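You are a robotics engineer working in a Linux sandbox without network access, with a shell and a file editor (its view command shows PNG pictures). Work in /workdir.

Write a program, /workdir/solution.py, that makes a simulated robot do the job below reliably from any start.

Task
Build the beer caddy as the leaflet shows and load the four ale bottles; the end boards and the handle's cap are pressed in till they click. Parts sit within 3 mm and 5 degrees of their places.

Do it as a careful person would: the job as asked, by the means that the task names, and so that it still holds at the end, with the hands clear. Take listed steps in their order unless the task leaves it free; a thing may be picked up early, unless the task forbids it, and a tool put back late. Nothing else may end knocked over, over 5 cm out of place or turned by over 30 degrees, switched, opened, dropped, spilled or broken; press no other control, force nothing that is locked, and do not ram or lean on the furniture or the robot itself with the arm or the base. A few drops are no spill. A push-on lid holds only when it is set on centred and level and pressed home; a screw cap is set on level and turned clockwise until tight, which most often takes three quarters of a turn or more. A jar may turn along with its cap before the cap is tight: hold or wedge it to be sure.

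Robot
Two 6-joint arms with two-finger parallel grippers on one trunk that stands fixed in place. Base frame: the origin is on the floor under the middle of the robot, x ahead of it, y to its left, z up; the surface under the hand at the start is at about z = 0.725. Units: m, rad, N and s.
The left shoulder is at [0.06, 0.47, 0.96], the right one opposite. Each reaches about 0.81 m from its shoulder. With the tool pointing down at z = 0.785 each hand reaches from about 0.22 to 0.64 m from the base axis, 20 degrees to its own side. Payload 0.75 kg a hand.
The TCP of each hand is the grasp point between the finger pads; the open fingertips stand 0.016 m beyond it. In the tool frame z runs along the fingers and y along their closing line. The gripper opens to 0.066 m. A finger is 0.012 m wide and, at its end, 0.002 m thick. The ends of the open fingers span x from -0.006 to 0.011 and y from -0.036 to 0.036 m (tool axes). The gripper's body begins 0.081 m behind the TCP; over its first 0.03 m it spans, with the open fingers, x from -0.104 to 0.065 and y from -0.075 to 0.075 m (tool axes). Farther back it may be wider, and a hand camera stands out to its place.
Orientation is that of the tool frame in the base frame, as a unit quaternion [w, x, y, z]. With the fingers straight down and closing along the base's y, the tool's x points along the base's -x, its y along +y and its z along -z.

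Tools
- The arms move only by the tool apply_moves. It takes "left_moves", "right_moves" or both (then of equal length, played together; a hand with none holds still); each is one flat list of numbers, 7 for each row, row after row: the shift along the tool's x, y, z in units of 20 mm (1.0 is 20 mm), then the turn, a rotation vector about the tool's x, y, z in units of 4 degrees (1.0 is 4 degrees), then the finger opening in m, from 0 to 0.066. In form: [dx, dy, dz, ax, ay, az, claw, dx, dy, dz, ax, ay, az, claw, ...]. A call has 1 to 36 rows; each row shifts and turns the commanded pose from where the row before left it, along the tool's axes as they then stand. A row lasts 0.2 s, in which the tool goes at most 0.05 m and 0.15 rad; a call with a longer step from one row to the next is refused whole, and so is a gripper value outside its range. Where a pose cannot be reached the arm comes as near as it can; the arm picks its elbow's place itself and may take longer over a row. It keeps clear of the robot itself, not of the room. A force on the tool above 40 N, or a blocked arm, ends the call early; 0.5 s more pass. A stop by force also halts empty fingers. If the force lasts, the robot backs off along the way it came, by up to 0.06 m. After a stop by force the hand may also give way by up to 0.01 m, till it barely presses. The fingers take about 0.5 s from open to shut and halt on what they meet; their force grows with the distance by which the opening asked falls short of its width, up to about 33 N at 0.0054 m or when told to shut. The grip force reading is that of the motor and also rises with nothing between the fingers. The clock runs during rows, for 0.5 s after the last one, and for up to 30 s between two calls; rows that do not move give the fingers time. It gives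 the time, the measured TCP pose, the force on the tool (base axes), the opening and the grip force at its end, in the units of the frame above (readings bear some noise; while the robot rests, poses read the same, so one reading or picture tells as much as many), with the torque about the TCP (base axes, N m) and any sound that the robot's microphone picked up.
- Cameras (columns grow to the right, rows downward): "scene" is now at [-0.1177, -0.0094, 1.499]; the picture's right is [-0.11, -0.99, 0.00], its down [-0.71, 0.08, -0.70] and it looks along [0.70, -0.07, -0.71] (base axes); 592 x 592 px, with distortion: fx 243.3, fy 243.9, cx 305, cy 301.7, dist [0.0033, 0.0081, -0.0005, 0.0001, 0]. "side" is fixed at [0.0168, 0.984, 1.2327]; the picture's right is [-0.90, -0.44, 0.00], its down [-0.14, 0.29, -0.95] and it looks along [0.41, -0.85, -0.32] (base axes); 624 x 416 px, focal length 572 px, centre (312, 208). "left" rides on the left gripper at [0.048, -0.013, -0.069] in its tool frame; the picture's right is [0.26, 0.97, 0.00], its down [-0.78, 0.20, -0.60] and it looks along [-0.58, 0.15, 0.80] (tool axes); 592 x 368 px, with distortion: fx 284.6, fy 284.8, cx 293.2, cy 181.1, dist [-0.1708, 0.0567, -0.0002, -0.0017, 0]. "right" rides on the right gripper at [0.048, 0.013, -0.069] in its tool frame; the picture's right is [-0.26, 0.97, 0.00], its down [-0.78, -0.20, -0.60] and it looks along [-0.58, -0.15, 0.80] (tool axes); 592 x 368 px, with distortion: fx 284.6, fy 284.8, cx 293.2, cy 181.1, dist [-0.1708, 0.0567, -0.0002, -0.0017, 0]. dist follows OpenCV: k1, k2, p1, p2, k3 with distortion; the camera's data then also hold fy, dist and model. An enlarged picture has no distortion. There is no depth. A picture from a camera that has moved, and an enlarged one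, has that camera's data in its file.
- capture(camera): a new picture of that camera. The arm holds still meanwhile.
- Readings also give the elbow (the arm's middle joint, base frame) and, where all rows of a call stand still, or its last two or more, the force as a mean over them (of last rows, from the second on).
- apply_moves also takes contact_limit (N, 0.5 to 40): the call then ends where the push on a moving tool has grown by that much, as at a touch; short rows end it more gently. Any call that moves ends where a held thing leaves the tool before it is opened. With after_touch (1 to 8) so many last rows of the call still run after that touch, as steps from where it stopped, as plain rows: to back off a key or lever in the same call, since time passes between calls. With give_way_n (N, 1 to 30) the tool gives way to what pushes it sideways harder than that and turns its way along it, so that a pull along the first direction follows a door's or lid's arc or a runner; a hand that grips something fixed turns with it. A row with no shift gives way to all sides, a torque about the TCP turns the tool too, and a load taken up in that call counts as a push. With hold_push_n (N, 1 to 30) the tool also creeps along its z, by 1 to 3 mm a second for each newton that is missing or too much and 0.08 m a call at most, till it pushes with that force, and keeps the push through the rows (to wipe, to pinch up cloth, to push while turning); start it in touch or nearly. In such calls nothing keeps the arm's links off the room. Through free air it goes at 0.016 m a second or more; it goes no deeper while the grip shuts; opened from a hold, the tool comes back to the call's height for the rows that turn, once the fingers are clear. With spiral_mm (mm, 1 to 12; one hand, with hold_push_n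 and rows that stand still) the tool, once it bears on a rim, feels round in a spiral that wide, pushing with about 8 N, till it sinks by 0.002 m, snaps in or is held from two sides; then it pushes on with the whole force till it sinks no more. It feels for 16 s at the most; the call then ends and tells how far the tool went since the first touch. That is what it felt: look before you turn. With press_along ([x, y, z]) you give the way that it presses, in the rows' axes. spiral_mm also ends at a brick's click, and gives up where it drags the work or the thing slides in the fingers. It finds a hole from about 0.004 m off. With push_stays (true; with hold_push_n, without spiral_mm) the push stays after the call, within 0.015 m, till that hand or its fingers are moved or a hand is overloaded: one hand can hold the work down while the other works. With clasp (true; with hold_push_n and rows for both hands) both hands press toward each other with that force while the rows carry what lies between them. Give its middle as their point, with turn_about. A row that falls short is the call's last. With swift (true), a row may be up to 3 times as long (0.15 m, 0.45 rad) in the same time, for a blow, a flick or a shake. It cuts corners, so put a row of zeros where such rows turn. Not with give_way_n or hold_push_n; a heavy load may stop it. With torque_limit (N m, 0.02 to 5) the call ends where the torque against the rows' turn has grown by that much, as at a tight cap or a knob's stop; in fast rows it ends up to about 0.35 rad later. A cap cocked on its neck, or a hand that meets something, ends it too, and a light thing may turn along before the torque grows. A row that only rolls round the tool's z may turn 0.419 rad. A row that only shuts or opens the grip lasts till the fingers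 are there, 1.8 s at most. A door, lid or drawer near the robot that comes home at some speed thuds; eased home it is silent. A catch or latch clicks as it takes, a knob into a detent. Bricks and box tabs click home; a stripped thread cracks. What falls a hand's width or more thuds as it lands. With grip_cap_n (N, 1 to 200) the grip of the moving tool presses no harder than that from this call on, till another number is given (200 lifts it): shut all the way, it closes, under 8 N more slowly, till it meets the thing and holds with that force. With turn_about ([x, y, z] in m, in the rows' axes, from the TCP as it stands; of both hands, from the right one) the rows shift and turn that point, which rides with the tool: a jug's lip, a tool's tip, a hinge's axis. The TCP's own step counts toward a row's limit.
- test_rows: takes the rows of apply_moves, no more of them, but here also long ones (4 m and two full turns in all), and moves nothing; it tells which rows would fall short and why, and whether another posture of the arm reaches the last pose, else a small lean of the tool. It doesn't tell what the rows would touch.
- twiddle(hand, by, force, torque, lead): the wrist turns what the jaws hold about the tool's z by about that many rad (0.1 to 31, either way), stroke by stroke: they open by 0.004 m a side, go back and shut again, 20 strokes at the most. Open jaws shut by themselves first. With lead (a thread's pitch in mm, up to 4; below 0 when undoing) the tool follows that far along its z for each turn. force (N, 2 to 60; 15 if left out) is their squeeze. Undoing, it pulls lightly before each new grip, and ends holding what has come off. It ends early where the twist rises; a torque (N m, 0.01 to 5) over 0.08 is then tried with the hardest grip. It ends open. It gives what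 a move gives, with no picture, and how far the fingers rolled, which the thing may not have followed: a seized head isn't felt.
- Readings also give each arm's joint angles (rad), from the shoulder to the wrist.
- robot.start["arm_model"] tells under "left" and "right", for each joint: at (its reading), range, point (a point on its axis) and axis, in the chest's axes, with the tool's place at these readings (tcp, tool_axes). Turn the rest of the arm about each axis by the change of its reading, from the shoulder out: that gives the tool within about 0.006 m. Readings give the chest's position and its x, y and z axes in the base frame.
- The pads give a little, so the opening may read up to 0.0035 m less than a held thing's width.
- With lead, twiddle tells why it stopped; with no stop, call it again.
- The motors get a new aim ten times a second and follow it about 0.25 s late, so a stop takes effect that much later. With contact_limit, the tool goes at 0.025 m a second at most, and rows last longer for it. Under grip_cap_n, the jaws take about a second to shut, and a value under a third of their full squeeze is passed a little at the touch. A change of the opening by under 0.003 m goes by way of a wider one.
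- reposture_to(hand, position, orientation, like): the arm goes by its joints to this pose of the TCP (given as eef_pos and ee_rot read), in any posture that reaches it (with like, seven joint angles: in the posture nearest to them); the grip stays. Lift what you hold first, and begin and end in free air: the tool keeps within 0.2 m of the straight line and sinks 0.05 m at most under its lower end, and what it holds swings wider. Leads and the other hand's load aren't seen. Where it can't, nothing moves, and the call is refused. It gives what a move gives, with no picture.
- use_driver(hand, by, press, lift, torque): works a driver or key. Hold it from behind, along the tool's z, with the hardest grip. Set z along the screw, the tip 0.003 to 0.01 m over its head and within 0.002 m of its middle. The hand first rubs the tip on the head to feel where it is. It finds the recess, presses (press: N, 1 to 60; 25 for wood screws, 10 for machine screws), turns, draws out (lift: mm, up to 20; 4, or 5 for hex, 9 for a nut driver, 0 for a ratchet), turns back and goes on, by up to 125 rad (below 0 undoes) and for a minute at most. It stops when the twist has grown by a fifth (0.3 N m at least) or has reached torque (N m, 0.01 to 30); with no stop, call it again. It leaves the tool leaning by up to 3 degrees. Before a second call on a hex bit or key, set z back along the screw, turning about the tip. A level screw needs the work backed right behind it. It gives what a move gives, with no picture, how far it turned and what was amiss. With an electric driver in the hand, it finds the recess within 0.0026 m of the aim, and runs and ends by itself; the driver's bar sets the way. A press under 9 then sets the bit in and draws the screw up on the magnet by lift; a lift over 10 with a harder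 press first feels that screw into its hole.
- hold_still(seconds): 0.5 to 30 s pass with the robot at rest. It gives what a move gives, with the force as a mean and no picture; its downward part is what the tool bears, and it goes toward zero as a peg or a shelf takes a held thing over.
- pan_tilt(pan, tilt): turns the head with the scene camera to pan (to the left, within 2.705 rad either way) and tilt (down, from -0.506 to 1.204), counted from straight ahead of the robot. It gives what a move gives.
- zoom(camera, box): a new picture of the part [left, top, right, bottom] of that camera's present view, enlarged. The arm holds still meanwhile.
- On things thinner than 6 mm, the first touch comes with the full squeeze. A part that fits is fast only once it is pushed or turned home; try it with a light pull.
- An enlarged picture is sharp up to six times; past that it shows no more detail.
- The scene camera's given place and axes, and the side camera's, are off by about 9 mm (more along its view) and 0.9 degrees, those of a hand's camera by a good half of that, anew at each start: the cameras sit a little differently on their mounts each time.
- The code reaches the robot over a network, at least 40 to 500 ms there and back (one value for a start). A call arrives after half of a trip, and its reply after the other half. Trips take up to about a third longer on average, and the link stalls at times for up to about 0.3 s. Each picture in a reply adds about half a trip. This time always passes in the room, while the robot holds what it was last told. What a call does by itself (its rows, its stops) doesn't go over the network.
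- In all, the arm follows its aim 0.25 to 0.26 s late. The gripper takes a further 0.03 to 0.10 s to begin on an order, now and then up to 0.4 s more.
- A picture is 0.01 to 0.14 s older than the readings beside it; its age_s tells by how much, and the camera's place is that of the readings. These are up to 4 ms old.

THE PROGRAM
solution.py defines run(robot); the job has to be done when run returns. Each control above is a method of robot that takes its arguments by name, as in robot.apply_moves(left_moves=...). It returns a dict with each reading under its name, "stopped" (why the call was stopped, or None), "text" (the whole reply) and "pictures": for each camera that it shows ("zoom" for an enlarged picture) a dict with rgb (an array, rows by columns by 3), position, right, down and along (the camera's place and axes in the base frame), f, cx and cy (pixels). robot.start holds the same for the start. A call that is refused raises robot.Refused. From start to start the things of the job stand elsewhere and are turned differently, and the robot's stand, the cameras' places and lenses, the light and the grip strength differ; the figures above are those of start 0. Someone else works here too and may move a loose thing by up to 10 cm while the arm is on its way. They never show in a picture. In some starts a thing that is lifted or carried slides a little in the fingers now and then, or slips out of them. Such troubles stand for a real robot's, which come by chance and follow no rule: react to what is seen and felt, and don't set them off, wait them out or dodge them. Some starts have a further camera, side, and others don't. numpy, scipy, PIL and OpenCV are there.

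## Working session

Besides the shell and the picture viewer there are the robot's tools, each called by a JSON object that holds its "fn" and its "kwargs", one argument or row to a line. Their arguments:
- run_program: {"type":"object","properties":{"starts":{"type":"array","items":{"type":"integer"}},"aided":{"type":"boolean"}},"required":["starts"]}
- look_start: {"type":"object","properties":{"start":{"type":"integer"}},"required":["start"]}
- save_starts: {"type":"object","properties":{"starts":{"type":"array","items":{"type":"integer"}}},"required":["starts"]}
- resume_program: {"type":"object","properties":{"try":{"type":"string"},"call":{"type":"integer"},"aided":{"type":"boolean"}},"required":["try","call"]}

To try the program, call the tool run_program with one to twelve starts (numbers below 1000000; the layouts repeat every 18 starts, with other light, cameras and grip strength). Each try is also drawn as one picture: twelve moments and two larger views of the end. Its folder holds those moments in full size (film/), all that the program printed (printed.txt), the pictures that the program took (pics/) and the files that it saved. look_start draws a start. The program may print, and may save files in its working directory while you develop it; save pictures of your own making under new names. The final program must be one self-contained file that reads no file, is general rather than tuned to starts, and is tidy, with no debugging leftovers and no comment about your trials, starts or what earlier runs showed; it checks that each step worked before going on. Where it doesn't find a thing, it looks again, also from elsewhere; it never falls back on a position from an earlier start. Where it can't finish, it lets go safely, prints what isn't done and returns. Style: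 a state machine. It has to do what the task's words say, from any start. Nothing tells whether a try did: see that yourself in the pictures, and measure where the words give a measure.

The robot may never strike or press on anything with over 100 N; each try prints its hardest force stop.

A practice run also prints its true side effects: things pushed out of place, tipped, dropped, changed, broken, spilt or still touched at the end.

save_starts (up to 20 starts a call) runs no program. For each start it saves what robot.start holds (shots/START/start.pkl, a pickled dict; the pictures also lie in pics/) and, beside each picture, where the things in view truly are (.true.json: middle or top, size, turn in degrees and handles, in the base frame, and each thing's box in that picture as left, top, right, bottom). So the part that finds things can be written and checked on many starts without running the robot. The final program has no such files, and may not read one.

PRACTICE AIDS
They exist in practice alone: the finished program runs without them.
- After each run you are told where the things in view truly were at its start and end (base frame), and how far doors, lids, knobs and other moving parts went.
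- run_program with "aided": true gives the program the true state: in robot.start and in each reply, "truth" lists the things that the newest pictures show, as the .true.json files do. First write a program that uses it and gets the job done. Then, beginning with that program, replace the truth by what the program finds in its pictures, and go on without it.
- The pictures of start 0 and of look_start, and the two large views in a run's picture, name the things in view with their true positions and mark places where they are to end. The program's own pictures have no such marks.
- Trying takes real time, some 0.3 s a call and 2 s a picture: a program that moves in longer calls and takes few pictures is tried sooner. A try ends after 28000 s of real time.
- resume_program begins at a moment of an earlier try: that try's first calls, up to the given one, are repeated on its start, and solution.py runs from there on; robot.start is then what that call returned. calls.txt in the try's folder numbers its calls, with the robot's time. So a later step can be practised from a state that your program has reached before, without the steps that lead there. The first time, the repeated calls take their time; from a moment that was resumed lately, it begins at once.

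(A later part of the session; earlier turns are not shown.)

```bash
cd /workdir; ls -la . src dev tools; wc -l src/*.py; cat src/a_math.py src/b_shapes.py
```

```text
.:
total 44
drwxr-xr-x  9 agent agent 4096 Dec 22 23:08 .
drwxr-xr-x 22 root  root  4096 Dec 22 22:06 ..
drwxr-xr-x  3 agent agent 4096 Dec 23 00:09 dev
drwxr-xr-x  2 agent agent 4096 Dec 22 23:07 pics
drwxr-xr-x 28 agent agent 4096 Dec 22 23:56 runs
drwxr-xr-x 20 agent agent 4096 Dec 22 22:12 shots
-rw-r--r--  1 agent agent 1480 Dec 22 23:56 solution.py
drwxr-xr-x  2 agent agent 4096 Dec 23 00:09 src
drwxr-xr-x  3 agent agent 4096 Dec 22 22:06 start0
drwxr-xr-x  2 agent agent 4096 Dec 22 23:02 tools

dev:
total 292
drwxr-xr-x 3 agent agent  4096 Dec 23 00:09 .
drwxr-xr-x 9 agent agent  4096 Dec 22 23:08 ..
drwxr-xr-x 2 agent agent  4096 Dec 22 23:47 __pycache__
-rw-r--r-- 1 agent agent  1010 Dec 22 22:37 an.py
-rw-r--r-- 1 agent agent  2880 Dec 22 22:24 ba.py
-rw-r--r-- 1 agent agent  3898 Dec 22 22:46 ba2.py
-rw-r--r-- 1 agent agent 64618 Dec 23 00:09 caddy.py
-rw-r--r-- 1 agent agent   722 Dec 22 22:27 cm.py
-rw-r--r-- 1 agent agent  1272 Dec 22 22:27 cm2.py
-rw-r--r-- 1 agent agent  3733 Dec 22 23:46 exp.py
-rw-r--r-- 1 agent agent  1738 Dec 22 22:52 ffit.py
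-rw-r--r-- 1 agent agent  2182 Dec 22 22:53 ffit2.py
-rw-r--r-- 1 agent agent  1795 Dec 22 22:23 fit1.py
-rw-r--r-- 1 agent agent   524 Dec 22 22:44 g1.py
-rw-r--r-- 1 agent agent  1111 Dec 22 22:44 g2.py
-rw-r--r-- 1 agent agent  2709 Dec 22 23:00 harness.py
-rw-r--r-- 1 agent agent 90229 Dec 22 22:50 kdata.pkl
-rw-r--r-- 1 agent agent  1748 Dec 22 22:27 kfit.py
-rw-r--r-- 1 agent agent  2216 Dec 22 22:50 kfit2.py
-rw-r--r-- 1 agent agent  1467 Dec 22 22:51 kfit3.py
-rw-r--r-- 1 agent agent  4002 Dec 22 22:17 kin0.py
-rw-r--r-- 1 agent agent  1049 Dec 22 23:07 kreg.py
-rw-r--r-- 1 agent agent  1478 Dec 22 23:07 kreg2.py
-rw-r--r-- 1 agent agent  1248 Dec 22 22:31 lay.py
-rw-r--r-- 1 agent agent  1988 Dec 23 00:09 off.py
-rw-r--r-- 1 agent agent  2242 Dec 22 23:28 q1.py
-rw-r--r-- 1 agent agent   503 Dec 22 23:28 q2.py
-rw-r--r-- 1 agent agent   571 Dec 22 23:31 q3.py
-rw-r--r-- 1 agent agent  1531 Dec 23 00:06 q4.py
-rw-r--r-- 1 agent agent  2317 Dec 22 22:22 rect.py
-rw-r--r-- 1 agent agent  1201 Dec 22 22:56 t1.py
-rw-r--r-- 1 agent agent   865 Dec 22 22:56 t2.py
-rw-r--r-- 1 agent agent   508 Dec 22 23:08 t3.py
-rw-r--r-- 1 agent agent 11722 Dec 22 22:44 vis0.py

src:
total 84
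drwxr-xr-x 2 agent agent  4096 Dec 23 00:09 .
drwxr-xr-x 9 agent agent  4096 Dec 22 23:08 ..
-rw-r--r-- 1 agent agent  3432 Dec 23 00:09 a_math.py
-rw-r--r-- 1 agent agent 13320 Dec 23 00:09 b_shapes.py
-rw-r--r-- 1 agent agent  5888 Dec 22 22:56 c_picture.py
-rw-r--r-- 1 agent agent  2965 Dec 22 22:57 d_linkage.py
-rw-r--r-- 1 agent agent  9829 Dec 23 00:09 e_belief.py
-rw-r--r-- 1 agent agent 12257 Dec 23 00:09 f_arm.py
-rw-r--r-- 1 agent agent  7898 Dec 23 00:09 g_scene.py
-rw-r--r-- 1 agent agent  9029 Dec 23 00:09 i_plan.py

tools:
total 20
drwxr-xr-x 2 agent agent 4096 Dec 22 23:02 .
drwxr-xr-x 9 agent agent 4096 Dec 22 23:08 ..
-rw-r--r-- 1 agent agent  125 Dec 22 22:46 build.py
-rw-r--r-- 1 agent agent   76 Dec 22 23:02 last.sh
-rw-r--r-- 1 agent agent  541 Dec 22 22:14 mont.py
  144 src/a_math.py
  308 src/b_shapes.py
  114 src/c_picture.py
   60 src/d_linkage.py
  230 src/e_belief.py
  250 src/f_arm.py
  153 src/g_scene.py
  172 src/i_plan.py
 1431 total
"""Builds the beer caddy as the leaflet shows and loads the four ale bottles.

The arms' readings are too coarse for the fits of this kit, so the program keeps one Kalman filter
over the errors of the arms, the places of the cameras and the poses of all parts, and feeds it by
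fitting the parts' edges to pictures. A state machine on top follows the leaflet's steps.
"""
import dataclasses
import enum
import functools
import itertools

import cv2
import numpy as np
from scipy.sparse.csgraph import dijkstra
from scipy.spatial import ConvexHull, cKDTree
from scipy.spatial.distance import cdist
from scipy.spatial.transform import Rotation

MM = 0.001
DEG = np.pi / 180
X, Y, Z = np.eye(3)
ZERO = np.zeros(3)
BENCH_Z = 0.725
OPEN = 0.066


# ---------------------------------------------------------------- geometry

def unit(v):
    v = np.asarray(v, float)
    return v / np.maximum(np.linalg.norm(v, axis=-1, keepdims=True), 1e-12)


def norm(v):
    return float(np.linalg.norm(v))


def skew(v):
    return np.array([[0, -v[2], v[1]], [v[2], 0, -v[0]], [-v[1], v[0], 0]])


def rot(vector):
    return cv2.Rodrigues(np.array(vector, float))[0]


def rotvec(R):
    sine = np.array([R[2, 1] - R[1, 2], R[0, 2] - R[2, 0], R[1, 0] - R[0, 1]]) / 2
    if norm(sine) < 1e-3 and np.trace(R) > 0:
        return sine
    return cv2.Rodrigues(np.ascontiguousarray(R))[0].ravel()


def pose(R=None, at=(0, 0, 0)):
    T = np.eye(4)
    T[:3, 3] = at
    if R is not None:
        T[:3, :3] = R
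    return T


def shift(by):
    return pose(None, by)


def turn(vector, about=(0, 0, 0)):
    R = rot(vector)
    return pose(R, about - R @ about)


def inv(T):
    return pose(T[:3, :3].T, -T[:3, :3].T @ T[:3, 3])


def apply(T, points):
    return np.asarray(points) @ T[:3, :3].T + T[:3, 3]


def moved(balls, T):
    return np.c_[apply(T, balls[:, :3]), balls[:, 3]]


def ball_gap(a, b):
    return (cdist(a[:, :3], b[:, :3]) - a[:, 3:] - b[:, 3]).min()


def turns(count):
    """Evenly spaced turns about z."""
    return np.array([turn(2 * np.pi * k / count * Z) for k in range(count)])


def nudge(twist):
    return pose(rot(twist[3:]), twist[:3])


def twist_of(T):
    return np.r_[T[:3, 3], rotvec(T[:3, :3])]


def spread_of(mm, degrees):
    return np.r_[np.broadcast_to(mm, 3) * MM, np.broadcast_to(degrees, 3) * DEG]


def adjoint(T):
    A = np.zeros((6, 6))
    A[:3, :3] = A[3:, 3:] = T[:3, :3]
    A[:3, 3:] = skew(T[:3, 3]) @ T[:3, :3]
    return A


def blend(A, B, share):
    R = A[:3, :3] @ rot(share * rotvec(A[:3, :3].T @ B[:3, :3]))
    return pose(R, A[:3, 3] + share * (B[:3, 3] - A[:3, 3]))


def ramp(steps):
    """Shares of a way, of 1 / steps each at most, that start and end gently."""
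    count = int(np.ceil(steps)) + 2
    speeds = np.minimum(np.minimum(np.arange(count), np.arange(count)[::-1]) + 1, 3)
    return np.cumsum(speeds) / speeds.sum()


def angle_between(A, B):
    return norm(rotvec(A[:3, :3].T @ B[:3, :3]))


def swing(a, b):
    """The shortest rotation that takes direction a to direction b."""
    axis = skew(a) @ b
    return rot(unit(axis) * np.arctan2(norm(axis), np.dot(a, b)))


def wrap(angle):
    return (angle + np.pi) % (2 * np.pi) - np.pi


def frame(axes, at):
    u, _, vt = np.linalg.svd(np.array(axes, float).T)
    return pose(u @ vt, at)


def lens_pose(picture):
    return frame([picture["right"], picture["down"], picture["along"]], picture["position"])


# ---------------------------------------------------------------- shapes of the kit (drawn in mm)

class Shape:
    """Edges to match in pictures, convex hulls that hide and block, and balls that fill it."""

    def __init__(self, bevel=0.0, pitch=3.0):
        self.bevel, self.pitch = bevel, pitch
        self.edges, self.limbs = np.zeros((0, 14)), np.zeros((0, 5))
        self.hulls, self.corners, self.balls = [], np.zeros((0, 3)), np.zeros((0, 4))
        self.features = 0

    def _stations(self, length):
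        self.features += 2
        count = max(1, int(length / self.pitch + 0.4321))
        return (np.arange(count) + 0.5) / count

    def _edge(self, points, tangent, face, flank, bevel):
        columns = [np.broadcast_to(v, points.shape) for v in (points * MM, tangent, face, flank)]
        rest = np.tile([bevel * MM, self.features], (len(points), 1))
        self.edges = np.vstack([self.edges, np.hstack(columns + [rest])])

    def line(self, a, b, face, flank=None):
        """A straight edge between two faces, or a mark on one."""
        a, b = np.array(a, float), np.array(b, float)
        points = a + np.outer(self._stations(norm(b - a)), b - a)
        if flank is None:
            self._edge(points, unit(b - a), face, face, 0)
        else:
            self._edge(points, unit(b - a), face, flank, self.bevel)

    def ring(self, centre, radius, face, rim=False, bevel=0.0):
        """A circle on a face; a rim is seen from the side too, a band (no face) only from there."""
        axis = face if np.any(face) else Z
        a = 2 * np.pi * self._stations(2 * np.pi * radius)
        out = np.outer(np.cos(a), X) + np.outer(np.sin(a), np.cross(axis, X))
        self._edge(centre + radius * out, np.cross(axis, out), face, out if rim else face, bevel)

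    def outline(self, polygon, u, v, half, origin=(0, 0, 0)):
        """All edges of a plate whose outline runs counter-clockwise in the plane (u, v)."""
        w = np.cross(u, v)
        corners = origin + np.array(polygon) @ [u, v]
        following = np.roll(corners, -1, axis=0)
        flanks = np.cross(unit(following - corners), w)
        for i, (a, b) in enumerate(zip(corners, following)):
            for face in (w, -w):
                self.line(a + half * face, b + half * face, face, flanks[i])
            if np.cross(flanks[i - 1], flanks[i]) @ w > 0.6:
                self.line(a - half * w, a + half * w, flanks[i - 1], flanks[i])

    def limb(self, z0, r0, z1, r1):
        """The silhouette of a cone about z."""
        t = self._stations(np.hypot(z1 - z0, r1 - r0))
        rest = np.tile([*unit([z1 - z0, r0 - r1]), self.features], (len(t), 1))
        rows = np.c_[(z0 + t * (z1 - z0)) * MM, (r0 + t * (r1 - r0)) * MM, rest]
        self.limbs = np.vstack([self.limbs, rows])

    def solid(self, corners):
        corners = np.array(corners, float) * MM
        self.corners = np.vstack([self.corners, corners])
        self.hulls.append(np.unique(ConvexHull(corners).equations.round(6), axis=0))

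    def slab(self, polygon, u, v, half, origin=(0, 0, 0)):
        middle = origin + np.array(polygon) @ [u, v]
        self.solid(np.vstack([middle + half * np.cross(u, v), middle - half * np.cross(u, v)]))

    def box(self, xs, ys, zs):
        self.solid(list(itertools.product(xs, ys, zs)))

    def drum(self, *profile):
        angles = np.arange(12) * np.pi / 6
        self.solid([(r * np.cos(a), r * np.sin(a), z) for z, r in profile for a in angles])

    def beads(self, a, b, radius, end_radius=None):
        a, b = np.r_[a, radius], np.r_[b, end_radius or radius]
        count = int(norm((b - a)[:3]) / max(min(a[3], b[3]), 9)) + 2
        self.balls = np.vstack([self.balls, np.linspace(a, b, count) * MM])

    def middle(self):
        return (self.corners.min(0) + self.corners.max(0)) / 2

    def samples(self, eye):
        """Points, tangents and feature numbers of the edges as seen from eye, and which face it."""
        point, tangent, face, flank, bevel, feature = np.split(self.edges, [3, 6, 9, 12, 13], 1)
        view = unit(eye - point)
        lit = np.c_[(view * face).sum(1), (view * flank).sum(1)]
        ridge, grazing = unit(face + flank), unit(np.cross(tangent, view))
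        grazing *= np.sign((grazing * ridge).sum(1, keepdims=True))
        bulge = np.where(lit.min(1, keepdims=True) > 0, ridge, grazing)
        parts = [(point + bevel * (bulge - face - flank), tangent, feature[:, 0], lit.max(1) > 0.02)]
        z, r, out, up, feature = self.limbs.T
        cosine = (out * r - up * (eye[2] - z)) / (out * np.hypot(eye[0], eye[1]) + 1e-12)
        for side in (0, 1):
            a = np.arctan2(eye[1], eye[0]) + (2 * side - 1) * np.arccos(np.clip(cosine, -1, 1))
            radial = np.c_[np.cos(a), np.sin(a)]
            parts.append((np.c_[r[:, None] * radial, z], np.c_[-up[:, None] * radial, out],
                          feature + side, np.abs(cosine) < 0.95))
        return [np.concatenate(column) for column in zip(*parts)]


def mirrored(half):
    return half + [(-a, b) for a, b in reversed(half)]


DIM = dict(base_bevel=0, base_foot=.6, bw=95.1, bl=100.2,
           board_bevel=0, ten=39.6, tenh=13.7, bow=94.4, sh=92.7, nin=73.4, nout=83.9, nz=72.3, kx=28.8, kz=170.4, tz=185.5, tr=23.3, hz=186, hr=8.65, bt=6,
           slat_bevel=1.3, sl=99.7, sin=75.4, sout=88.6, snz=20, sh2=40, st=4.1,
           rack_bevel=0, rx=125.1, ry=98.5, rh=6.8, rack_foot=.7,
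           rr=8, rl=180.6, tipr=5, tipl=193.5, hdr=14.7, hdl=13.2, hdb=2.9, cr=14.8, ch=20, cb=7, cfoot=1,
           capr=13.4, capz=206.7, bor=30.2, s0=27.9, s1=16.7, n0=13.7, n1=12, lab0=20, lab1=100.8)


def base_shape(d):
    shape = Shape(d.base_bevel)
    shape.outline(mirrored([(d.bw, -d.bl), (d.bw, d.bl)]), X, Y, 11 - d.base_foot / 2, (11 + d.base_foot / 2) * Z)
    for side in (1, -1):
        slot = [(a, 82 * side + b, 22) for a, b in mirrored([(40.3, -6.3), (40.3, 6.3)])]
        for i in range(4):
            shape.line(slot[i - 1], slot[i], Z)
        for row in (41, -41):
            shape.ring((row, 35 * side, 22), 31, Z)
        shape.beads((-86, 91 * side, 11), (86, 91 * side, 11), 11)
        shape.beads((86 * side, -91, 11), (86 * side, 91, 11), 11)
    shape.box((-95, 95), (-100, 100), (0, 22))
    return shape


def board_shape(d):
    shape = Shape(d.board_bevel)
    crown = [(d.kx, d.kz)] + [(d.tr * np.cos(a), d.tz + d.tr * np.sin(a))
                              for a in np.arange(15, 90, 10) * DEG]
    shape.outline(mirrored([(d.ten, 0), (d.ten, d.tenh), (d.bow, d.tenh), (d.bow, d.sh), (d.nout, d.sh), (d.nout, d.nz),
                            (d.nin, d.nz), (d.nin, d.sh)] + crown), X, Z, d.bt)
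    for side in (1, -1):
        shape.ring((0, d.bt * side, d.hz), d.hr, side * Y)
        shape.box((83.4 * side, 95 * side), (-6, 6), (60, 92))
        shape.beads((0, 0, 6), (36 * side, 0, 6), 6)
        shape.beads((45 * side, 0, 19), (91 * side, 0, 19), 6)
        shape.beads((90 * side, 0, 28), (90 * side, 0, 88), 6)
        shape.beads((70 * side, 0, 90), (7 * side, 0, 202), 6)
    shape.beads((0, 0, 20), (0, 0, 190), 6)
    shape.box((-40, 40), (-6, 6), (0, 20))
    shape.box((-95, 95), (-6, 6), (13.5, 72))
    shape.slab(mirrored([(74.2, 60), (74.2, 92), (29, 170)]), X, Z, 6)
    shape.slab(mirrored([(29, 160)] + crown[::2]), X, Z, 6)
    return shape


def slat_shape(d):
    shape = Shape(d.slat_bevel)
    shape.outline(mirrored([(d.sin, 0), (d.sin, d.snz), (d.sout, d.snz), (d.sout, 0), (d.sl, 0), (d.sl, d.sh2)]),
                  Y, Z, d.st)
    shape.box((-4, 4), (-100, 100), (20, 40))
    for ys in ((-100, -88.6), (-75.4, 75.4), (88.6, 100)):
        shape.box((-4, 4), ys, (0, 30))
    for z in (4, 36):
        shape.beads((0, -97, z), (0, 97, z), 4)
    return shape


def rack_shape(d):
    shape = Shape(d.rack_bevel)
    shape.outline(mirrored([(d.rx, -d.ry), (d.rx, d.ry)]), X, Y, (d.rh - d.rack_foot) / 2, (d.rh + d.rack_foot) / 2 * Z)
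    shape.box((-125, 125), (-100, 100), (0, 8))
    for x, half, top in ((-40, 11, 23), (5, 11, 23), (52, 13, 40), (102, 13, 40)):
        shape.box((x - half, x + half), (-36, 36), (0, top))
    for y in (-50, 50):
        shape.box((-110, -80), (y - 6, y + 6), (0, 27))
    return shape


def handle_shape(d):
    shape = Shape(pitch=2.0)
    shape.limb(1, d.rr, 177, d.rr)
    shape.limb(181, d.tipr, 191, d.tipr)
    shape.limb(-11, d.hdr, -1, d.hdr)
    shape.ring(0 * Z, d.hdr, Z, True, 0.5)
    shape.ring(0 * Z, d.rr, 0 * Z, True)
    shape.ring(d.rl * Z, d.rr, Z, True, 1.5)
    shape.ring(d.tipl * Z, d.tipr, Z, True, 1.5)
    shape.ring(-d.hdl * Z, d.hdr, -Z, True, d.hdb)
    shape.drum((-14, 11), (-10, 15), (0, 15))
    shape.drum((-5, 8), (178, 8))
    shape.drum((170, 5), (192, 5))
    shape.beads(-7 * Z, -7 * Z, 16)
    shape.beads(5 * Z, 186 * Z, 8)
    return shape


def cap_shape(d):
    shape = Shape(pitch=1.5)
    shape.limb(1, d.cr, 13, d.cr)
    shape.ring(d.cfoot * Z, d.cr, -Z, True, 0.5)
    shape.ring(d.ch * Z, d.cr, Z, True, d.cb)
    shape.drum((0, 14.7), (13, 14.7), (17.5, 10))
    for side in (1, -1):
        shape.beads((-5, 5 * side, 9), (5, 5 * side, 9), 9)
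    return shape


def bottle_shape(d):
    shape = Shape(pitch=2.5)
    shape.limb(22, d.bor, 108, d.bor)
    shape.limb(122, d.s0, 148, d.s1)
    shape.limb(160, d.n0, 190, d.n1)
    shape.ring(d.capz * Z, d.capr, Z, True, 1.0)
    shape.ring(d.lab1 * Z, d.bor, 0 * Z, True)
    shape.drum((0, 30), (114, 30), (153, 14))
    shape.drum((150, 13), (198, 11.5))
    shape.drum((198, 14.5), (205.5, 12.5))
    shape.beads(30 * Z, 110 * Z, 30)
    shape.beads(130 * Z, 155 * Z, 22, 14)
    shape.beads(170 * Z, 196 * Z, 14)
    for side in (1, -1):
        shape.beads((-20, 10 * side, 8), (20, 10 * side, 8), 8)
        shape.beads((-9, 21 * side, 8), (9, 21 * side, 8), 8)
    return shape


@functools.lru_cache(None)
def finger_shape(opening):
    """Both fingers, in the tool's frame."""
    shape = Shape(pitch=1.0)
    for side in (1, -1):
        def at(x, y, z):
            return np.array([x + 2.7, side * (opening / 2 / MM + y), z])
        shape.line(at(5, 2.8, 16.5), at(11.4, 10.5, -8.5), X)
        shape.line(at(-5, 0.4, 16.5), at(-11.4, 2, -8.5), X)
        shape.line(at(-5, 0.4, 16.5), at(5, 0.4, 16.5), X)
        shape.solid([at(x * s, y, z) for s in (1, -1) for x, y, z in (
            (6.5, -1.2, 18), (6.5, 4, 18), (19, 19, -20), (28, 3, -42), (28, 27, -42),
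            (22, 5, -70), (22, 28, -70))])
        for s in (1, -1):
            shape.beads(at(4 * s, 2, 13), at(8 * s, 6, -8), 3.5, 6)
            shape.beads(at(10 * s, 9, -17), at(16 * s, 15, -42), 8, 12)
        shape.beads(at(-10, 16, -60), at(10, 16, -60), 13)
    return shape


def gripper_shape():
    shape = Shape()
    shape.box((-22, 22), (-78, 78), (-98, -69))
    shape.box((-118, -30), (-23, 23), (-135, -93))
    shape.box((-38, 34), (-34, 34), (-230, -88))
    for side in (1, -1):
        shape.beads((9 * side, -66, -83), (9 * side, 66, -83), 15)
        shape.beads((24 * side, -20, -90), (24 * side, 20, -90), 14)
        shape.beads((-102, 9 * side, -110), (-60, 9 * side, -124), 19)
        shape.beads((53, 13 * side, -78), (53, 13 * side, -78), 14)
    shape.beads((-10, 0, -118), (0, 0, -205), 34, 38)
    return shape


def hand_balls(opening):
    return np.vstack([GRIPPER.balls, finger_shape(round(opening, 3)).balls])


def block_shape(xs, ys, zs):
    shape = Shape()
    shape.box(xs, ys, zs)
    return shape


def room_shape():
    """The bench and what stands round the kit, from the bench's front edge before the rack."""
    shape = Shape()
    shape.box((0, 700), (-1200, 800), (-100, 0))
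    shape.slab([(322, 0), (700, 0), (700, 215), (490, 215), (322, 8)], X, Z, 1200)
    shape.box((338, 700), (-1200, 800), (280, 330))
    shape.box((350, 700), (-1200, 800), (330, 460))
    shape.box((0, 330), (120, 800), (0, 50))
    shape.box((0, 330), (-1200, -580), (0, 60))
    shape.box((215, 330), (-1200, -595), (0, 132))
    return shape


def kit_shapes(dims):
    d = type("D", (), dims)
    return dict(base=base_shape(d), board=board_shape(d), slat=slat_shape(d), rack=rack_shape(d),
                handle=handle_shape(d), cap=cap_shape(d), bottle=bottle_shape(d))


SHAPES = kit_shapes(DIM)
WEIGHTS = dict(base=4.5, board=1.8, slat=0.4, handle=0.4, cap=0.1, bottle=5.0)
SYMMETRIES = dict(base=turns(2), board=turns(2), slat=turns(2), rack=turns(1),
                  handle=turns(24), cap=turns(24), bottle=turns(24))
GRIPPER = gripper_shape()
ROOM = room_shape()
TRUNK = block_shape((-300, 175), (-700, 700), (0, 835))
FOREARM = block_shape((-32, 32), (-36, 36), (-330, 20))


def hidden(hulls, eye, points):
    """Which points lie behind one of the hulls, as seen from eye."""
    planes = np.vstack(hulls)
    starts = np.cumsum([0] + [len(hull) for hull in hulls[:-1]])
    slope = planes[:, :3] @ (points - eye).T
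    slope[np.abs(slope) < 1e-12] = 1e-12
    cut = -(planes[:, :3] @ eye + planes[:, 3] + 0.6 * MM)[:, None] / slope
    enter = np.maximum.reduceat(np.where(slope < 0, cut, 0), starts)
    leave = np.minimum.reduceat(np.where(slope > 0, cut, 1), starts)
    return ((enter < leave) & (enter < 1) & (leave > 0)).any(0)


def placed(hulls, T):
    back = inv(T)
    return [hull @ back for hull in hulls]
```

```bash
cd /workdir; cat src/c_picture.py src/d_linkage.py
```

```text
# ---------------------------------------------------------------- pictures

class Lens:
    """A pinhole camera."""

    def __init__(self, data, enlarged=1):
        self.f = data["f"] * enlarged
        self.centre = np.array([data["cx"], data["cy"]]) * enlarged - 0.5
        self.size = np.array(np.shape(data["rgb"])[1::-1]) * enlarged

    def project(self, points):
        return self.f * points[..., :2] / np.maximum(points[..., 2:], 1e-3) + self.centre

    def shows(self, points):
        pixels = self.project(points)
        return (points[..., 2] > 0.02) & ((pixels > 4) & (pixels < self.size - 5)).all(-1)

    def ray(self, pixel):
        return np.r_[(pixel - self.centre) / self.f, 1]


class Picture(Lens):
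    """An undistorted picture and its edges."""

    BINS = 12

    def __init__(self, data, camera=None):
        super().__init__(data)
        self.camera, self.rgb = camera, np.ascontiguousarray(data["rgb"], np.uint8)
        self.log = np.log(cv2.GaussianBlur(self.rgb.astype(np.float32), (0, 0), 0.8) + 25)
        self._distances = None

    def edge_distance(self, pixels, normals):
        """How far each pixel lies from the nearest edge that runs the same way."""
        if self._distances is None:
            smooth = cv2.GaussianBlur(self.log, (0, 0), 0.7)
            gx, gy = (cv2.Sobel(smooth, cv2.CV_32F, *way) * 1250 for way in ((1, 0), (0, 1)))
            edges = cv2.Canny(gx.astype(np.int16), gy.astype(np.int16), 170, 350, L2gradient=True)
            twice = np.arctan2(2 * (gx * gy).sum(2), (gx * gx - gy * gy).sum(2))
            self._distances = np.array([cv2.distanceTransform(np.uint8(
                (edges == 0) | (np.cos(twice - 2 * np.pi * k / self.BINS) < 0.83)), cv2.DIST_L2, 3)
                for k in range(self.BINS)])
        way = np.rint(np.arctan2(normals[..., 1], normals[..., 0]) * self.BINS / np.pi).astype(int)
        cell = np.clip(np.rint(pixels).astype(int), 0, self.size - 1)
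        return self._distances[way % self.BINS, cell[..., 1], cell[..., 0]]

    def match(self, pixels, normals, spread):
        """For each pixel the offset along its normal to the likeliest edge, and that edge's weight."""
        steps = np.arange(-int(3 * spread) - 4, int(3 * spread) + 5)
        across = pixels[:, None] + steps[:, None] * normals[:, None]
        along = normals[:, None, ::-1] * [-1, 1]
        profile = sum(cv2.remap(self.log, np.float32(across + k * along), None, cv2.INTER_LINEAR,
                                borderMode=cv2.BORDER_REPLICATE) for k in range(-2, 3)) / 5
        slope = np.sqrt(((profile[:, 2:] - profile[:, :-2]) ** 2).mean(2)) / 2
        before, here, after = slope[:, :-2], slope[:, 1:-1], slope[:, 2:]
        peak = (here > before) & (here >= after) & (here > 0.008)
        offset = steps[2:-2] + peak * (before - after) / np.minimum(before - 2 * here + after, -1e-9) / 2
        merit = peak * np.minimum(here, 0.08) * np.exp(-0.5 * (offset / spread) ** 2)
        best = np.arange(len(pixels)), merit.argmax(1)
        return offset[best], peak[best] * np.clip((here[best] - 0.008) / 0.022, 0, 1)


class Outline:
    """The visible edge samples of some parts in a picture, and how they move with each part."""

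    def __init__(self, picture, shapes, poses, hulls):
        columns = []
        for index, (shape, T) in enumerate(zip(shapes, poses)):
            points, tangents, features, facing = shape.samples(inv(T)[:3, 3])
            keep = facing & picture.shows(apply(T, points))
            if keep.any() and hulls:
                keep[keep] = ~hidden(hulls, np.zeros(3), apply(T, points[keep]))
            columns.append((points[keep], tangents[keep], features[keep] + 1000 * index,
                            np.full(keep.sum(), index), np.flatnonzero(keep)))
        self.points, self.tangents, features, self.owner, self.rows = map(np.concatenate, zip(*columns))
        self.feature = np.unique(features, return_inverse=True)[1]
        self.picture = picture
        self.move(poses)
        a, b = cKDTree(self.pixels).query_pairs(4.5, output_type="ndarray").T
        crowded = np.abs(((self.pixels[a] - self.pixels[b]) * self.normals[a]).sum(1)) > 0.7
        self.apart = np.ones(len(self))
        self.apart[np.r_[a[crowded], b[crowded]]] = 0.15

    def __len__(self):
        return len(self.points)

    def move(self, poses):
        T = np.array(poses)[self.owner]
        R = T[:, :3, :3]
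        seen = np.einsum("nij,nj->ni", R, self.points) + T[:, :3, 3]
        self.scale = self.picture.f / np.maximum(seen[:, 2], 0.01)
        self.pixels = self.picture.project(seen)
        slide = (R[:, :2] - (seen[:, :2] / seen[:, 2:])[..., None] * R[:, 2:]) * self.scale[:, None, None]
        along = np.einsum("nij,nj->ni", slide, self.tangents)
        self.length = np.minimum(np.linalg.norm(along, axis=1) / self.scale * 1.5, 1)
        self.normals = unit(along)[:, ::-1] * [-1, 1]
        flow = np.zeros((len(self), 2, len(poses), 6))
        flow[np.arange(len(self)), :, self.owner] = np.concatenate(
            [slide, np.cross(self.points[:, None], slide)], 2)
        self.flow = flow.reshape(len(self), 2, 6 * len(poses))
        self.slope = np.einsum("ni,nij->nj", self.normals, self.flow)

    def information(self, weights, offsets):
        """Normal equations of the offsets; all samples of one edge share a small bias."""
        weights = weights * self.length / 0.5 ** 2
        rows = np.c_[self.slope, offsets]
        bias = np.hypot(0.1 * MM * self.scale, 0.15)
        shared = np.zeros((self.feature.max() + 1, rows.shape[1]))
        np.add.at(shared, self.feature, rows * (weights * bias)[:, None])
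        shared /= np.sqrt(1 + np.bincount(self.feature, weights * bias ** 2))[:, None]
        normal = rows.T @ (rows * weights[:, None]) - shared.T @ shared
        return normal[:-1, :-1], normal[:-1, -1]


# ---------------------------------------------------------------- the arm's linkage

class Linkage:
    """Kinematics of one arm from its shoulder, for one or many postures at a time."""

    AXES = (2, 1, 1, 2, 1, 2)

    def __init__(self, model):
        at, limits, points, axes = (np.delete(model[key], 2, 0) for key in ("at", "range", "point", "axis"))
        upper, fore, hand = points[2] - points[1], points[4] - points[2], model["tcp"] - points[4]
        self.shoulder = points[1]
        self.lengths = (0, norm(upper), norm(fore), 0, 0, norm(hand))
        self.signs = np.where(np.array(self.AXES) == 2, axes[0][2], 1)
        bend = np.arctan2(upper @ np.cross(axes[1], Z), upper[2]) - at[1]
        self.bends = np.array([0, bend, -bend, 0, 0, 0])
        self.low, self.high = limits[:, 0] + 0.1, limits[:, 1] - 0.1
        self.low[2], self.low[4] = bend + 0.3, 0.25

    def links(self, q):
        angles = q * self.signs + self.bends
        frames = [np.eye(4)]
        for joint, (axis, length) in enumerate(zip(self.AXES, self.lengths)):
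            a, b = (axis + 1) % 3, (axis + 2) % 3
            hinge = np.zeros(angles.shape[:-1] + (4, 4)) + np.eye(4)
            hinge[..., a, a] = hinge[..., b, b] = np.cos(angles[..., joint])
            hinge[..., b, a] = np.sin(angles[..., joint])
            hinge[..., a, b] = -hinge[..., b, a]
            hinge[..., :3, 3] = length * hinge[..., :3, 2]
            frames.append(frames[-1] @ hinge)
        return frames

    def tool(self, q):
        return self.links(q)[-1]

    def jacobian(self, q):
        """The tool's twist, in its own frame, for a turn of each joint."""
        frames = self.links(q)
        back = inv(frames[-1])
        return np.array([adjoint(back @ T)[:, 3 + axis] for T, axis in zip(frames, self.AXES)]).T * self.signs

    def solve(self, T):
        """The posture for a tool pose; beyond the reach the elbow comes out straight."""
        _, upper, fore, _, _, hand = self.lengths
        x, y, z = np.moveaxis(T[..., :3, 3] - hand * T[..., :3, 2], -1, 0)
        cosine = (x * x + y * y + z * z - upper ** 2 - fore ** 2) / (2 * upper * fore)
        elbow = np.arccos(np.clip(cosine, -1, 1))
        lift = np.arctan2(np.hypot(x, y), z) - np.arctan2(fore * np.sin(elbow), upper + fore * np.cos(elbow))
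        angles = np.stack([np.arctan2(y, x), lift, elbow, 0 * x, 0 * x, 0 * x], -1)
        forearm = self.tool((angles - self.bends) * self.signs)
        R = np.swapaxes(forearm[..., :3, :3], -1, -2) @ T[..., :3, :3]
        angles[..., 3] = np.arctan2(R[..., 1, 2], R[..., 0, 2])
        angles[..., 4] = np.arccos(np.clip(R[..., 2, 2], -1, 1))
        angles[..., 5] = np.arctan2(R[..., 2, 1], -R[..., 2, 0])
        return (angles - self.bends) * self.signs

    def slack(self, q):
        """How far a posture keeps from the limits, the straight elbow and the straight wrist."""
        return np.minimum(q - self.low, self.high - q).min(-1)
```

```bash
cd /workdir; cat src/e_belief.py
```

```text
# ---------------------------------------------------------------- what is believed to be where

class Belief:
    """The joint covariance of the errors of all frames."""

    def __init__(self):
        self.frames, self.cov = [], np.zeros((0, 0))
        self.random = np.random.default_rng(0)

    def correct(self, error):
        for member in self.frames:
            member.correct(error[member.states])

    def save(self):
        return self.cov.copy(), [member.save() for member in self.frames]

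    def restore(self, saved):
        self.cov = saved[0].copy()
        for member, own in zip(self.frames, saved[1]):
            member.restore(own)

    def fit(self, picture, parts, hulls, least):
        """Fits the parts' edges to the picture; keeps the result if that share of them is met."""
        before, fit = self.save(), Fit(self, picture, parts, hulls)
        share = fit.run()
        if share is not None and share >= least:
            self.cov = self.cov - fit.gain
        else:
            self.restore(before)
        return share


class Frame:
    """A pose on a parent frame (None: the room), with six error states in the belief."""

    def __init__(self, belief, parent, T, spread):
        self.belief, self.states = belief, slice(len(belief.cov), len(belief.cov) + 6)
        belief.frames.append(self)
        belief.cov = np.pad(belief.cov, (0, 6))
        self.gain = np.eye(6)
        self.reset(parent, T, spread)

    def reset(self, parent, T, spread):
        self.parent, self.T = parent, T
        self.fade(0, spread)

    def fade(self, kept, spread):
        cov = self.belief.cov
        cov[self.states] *= kept
        cov[:, self.states] *= kept
        self.loosen(spread * np.sqrt(1 - kept ** 2))

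    def loosen(self, spread, about=np.eye(4)):
        """Allows for a motion of the given spread, in the axes of a frame placed on this one."""
        motion = adjoint(about) * spread
        self.belief.cov[self.states, self.states] += motion @ motion.T

    def world(self):
        return self.T if self.parent is None else self.parent.world() @ self.T

    def seen_from(self, other):
        return self.world() if other is None else inv(other.world()) @ self.world()

    def jacobian(self, other=None):
        """How this frame moves, in its own axes and against the other one, with the error states."""
        if self.parent is None:
            J = np.zeros((6, len(self.belief.cov)))
        else:
            J = adjoint(inv(self.T)) @ self.parent.jacobian()
        J[:, self.states] += self.gain
        return J if other is None else J - adjoint(other.seen_from(self)) @ other.jacobian()

    def doubt(self, other=None, about=np.eye(4)):
        J = adjoint(inv(about)) @ self.jacobian(other)
        return np.sqrt(np.abs(np.diag(J @ self.belief.cov @ J.T)))

    def attach(self, parent):
        change = np.eye(len(self.belief.cov))
        change[self.states] = self.jacobian(parent)
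        self.belief.cov = change @ self.belief.cov @ change.T
        self.parent, self.T = parent, self.seen_from(parent)

    def pin(self, other, T, spread, about=np.eye(4)):
        """Takes it as measured, within spread, that this frame stands at T on the other one."""
        lever, cov = adjoint(inv(about)), self.belief.cov
        J = lever @ self.jacobian(other)
        gain = np.linalg.solve(J @ cov @ J.T + np.diag(spread ** 2), J @ cov).T
        self.belief.correct(gain @ twist_of(inv(self.seen_from(other) @ about) @ T @ about))
        cov = cov - gain @ J @ cov
        self.belief.cov = (cov + cov.T) / 2

    def correct(self, error):
        self.T = self.T @ nudge(error)

    def save(self):
        return self.T

    def restore(self, saved):
        self.T = saved


class Joints(Frame):
    """The end of a linkage; its error states are the offsets of the joints' readings."""

    def __init__(self, belief, parent, linkage, spread):
        super().__init__(belief, parent, np.eye(4), spread)
        self.linkage, self.read, self.offsets = linkage, np.zeros(6), np.zeros(6)

    def correct(self, error):
        self.restore(self.offsets + error)

    def save(self):
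        return self.offsets

    def restore(self, saved):
        self.offsets = saved
        self.T, self.gain = self.linkage.tool(self.read + saved), self.linkage.jacobian(self.read + saved)


class Part(Frame):
    def __init__(self, belief, name, shape, parent=None, T=np.eye(4), spread=np.zeros(6)):
        super().__init__(belief, parent, T, spread)
        self.name, self.shape = name, shape

    def hulls(self):
        return placed(self.shape.hulls, self.world())

    def corners(self):
        return apply(self.world(), self.shape.corners)

    def middle(self):
        return apply(self.world(), self.shape.middle())


class Camera(Frame):
    def __init__(self, belief, name, picture, parent, T, spread):
        super().__init__(belief, parent, T, spread)
        self.name, self.lens, self.bulge = name, Lens(picture, 2), picture.get("dist", [0, 0])[:2]

    def box(self, points, border):
        """The part of the view that shows the points with a border round them."""
        lens, seen = self.lens, apply(inv(self.world()), points)
        depth = np.maximum(seen[:, 2:], 0.05)
        flat = np.clip(seen[:, :2] / depth, -1.2, 1.2)
        square = (flat ** 2).sum(1, keepdims=True)
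        pixels = lens.f * flat * (1 + square * (self.bulge[0] + square * self.bulge[1])) + lens.centre
        pixels = np.clip(pixels, 0, lens.size)
        scale = lens.f / np.median(depth)
        half = np.maximum(np.ptp(pixels, axis=0) / 2 + border * scale + 10, [0.06 * scale, 0.038 * scale])
        middle = (pixels.min(0) + pixels.max(0)) / 2
        return [int(edge / 2) for edge in np.clip([middle - half, middle + half], 0, lens.size).ravel()]


class Fit:
    """One update of the belief: a random search within its doubt, then robust least squares."""

    FEWEST = 14

    def __init__(self, belief, picture, parts, hulls):
        self.belief, self.picture, self.parts, self.hulls = belief, picture, parts, hulls
        J = self.jacobian()
        values, vectors = np.linalg.eigh(J @ belief.cov @ J.T)
        self.basis = belief.cov @ J.T @ vectors[:, values > 1e-12] / np.sqrt(values[values > 1e-12])
        self.moved = np.zeros(self.basis.shape[1])
        self.outline = self.gain = None

    def jacobian(self):
        return np.vstack([part.jacobian(self.picture.camera) for part in self.parts])

    def poses(self):
        return [part.seen_from(self.picture.camera) for part in self.parts]

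    def trace(self):
        self.outline = Outline(self.picture, [part.shape for part in self.parts], self.poses(), self.hulls())
        return len(self.outline) >= self.FEWEST

    def step(self, by):
        self.moved += by
        self.belief.correct(self.basis @ by)
        self.outline.move(self.poses())

    def search(self, widest):
        """Anneals a swarm of guesses, up to widest pixels off, on the distances to the picture's edges."""
        random, outline = self.belief.random, self.outline
        some = random.permutation(len(outline))[:220]
        flow = outline.flow[some].reshape(2 * len(some), -1) @ self.jacobian() @ self.basis
        _, sizes, ways = np.linalg.svd(flow / np.sqrt(len(some)), full_matrices=False)
        sizes, ways = sizes[sizes > 0.7][:9], ways[sizes > 0.7][:9]
        reach = np.minimum(sizes, widest)
        if norm(reach) < 2:
            return
        flow, pixels = np.float32(ways @ flow.T), np.float32(outline.pixels[some])
        count = int(np.clip(60 * np.prod(np.maximum(reach / 3, 1)), 600, 40000))
        swarm = random.normal(size=(count, len(ways))) * 1.3 * reach / sizes
        for level in 12 * 0.72 ** np.arange(7):
            if level > 2 * norm(reach):
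                continue
            for used, kept in ((45, 1500), (220, int(10 * level))):
                if len(swarm) > kept:
                    shifts = (np.float32(swarm) @ flow[:, :2 * used]).reshape(len(swarm), -1, 2)
                    distance = self.picture.edge_distance(pixels[:used] + shifts, outline.normals[some[:used]])
                    surprise = ((swarm + ways @ self.moved) ** 2).sum(1)
                    swarm = swarm[np.argsort(np.minimum(distance / level, 1).mean(1) + 0.003 * surprise)[:kept]]
            best, young = swarm[0], np.repeat(swarm, 1200 // len(swarm), 0)
            swarm = np.vstack([swarm, young + random.normal(size=young.shape) / np.hypot(1.5, 2.5 * sizes / level)])
        self.step(best @ ways)

    def run(self):
        """The share of the visible edges that the picture bears out; None if too few are in view."""
        for widest in (np.inf, 4):
            if self.trace():
                self.search(widest)
        if not self.trace():
            return None
        outline, prior = self.outline, np.eye(len(self.moved))
        for spread in (2.5, 1.8, 1.3, 1.0, 1.0):
            offsets, strength = self.picture.match(outline.pixels, outline.normals, spread)
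            motion, step = self.jacobian() @ self.basis, 0 * self.moved
            for _ in range(3):
                misses = offsets - outline.slope @ motion @ step
                weights = strength * outline.apart / (1 + (misses / (0.8 * spread)) ** 2) ** 2
                normal, pull = outline.information(weights, offsets)
                after = np.linalg.inv(prior + motion.T @ normal @ motion)
                step = after @ (motion.T @ pull - self.moved)
            self.step(step)
        self.gain = self.basis @ (prior - (after + after.T) / 2) @ self.basis.T
        self.met = np.minimum(3 * strength, 1) * (np.abs(misses) < np.hypot(0.9, 0.4 * MM * outline.scale))
        return np.average(self.met, weights=outline.length * outline.apart + 1e-6)
```

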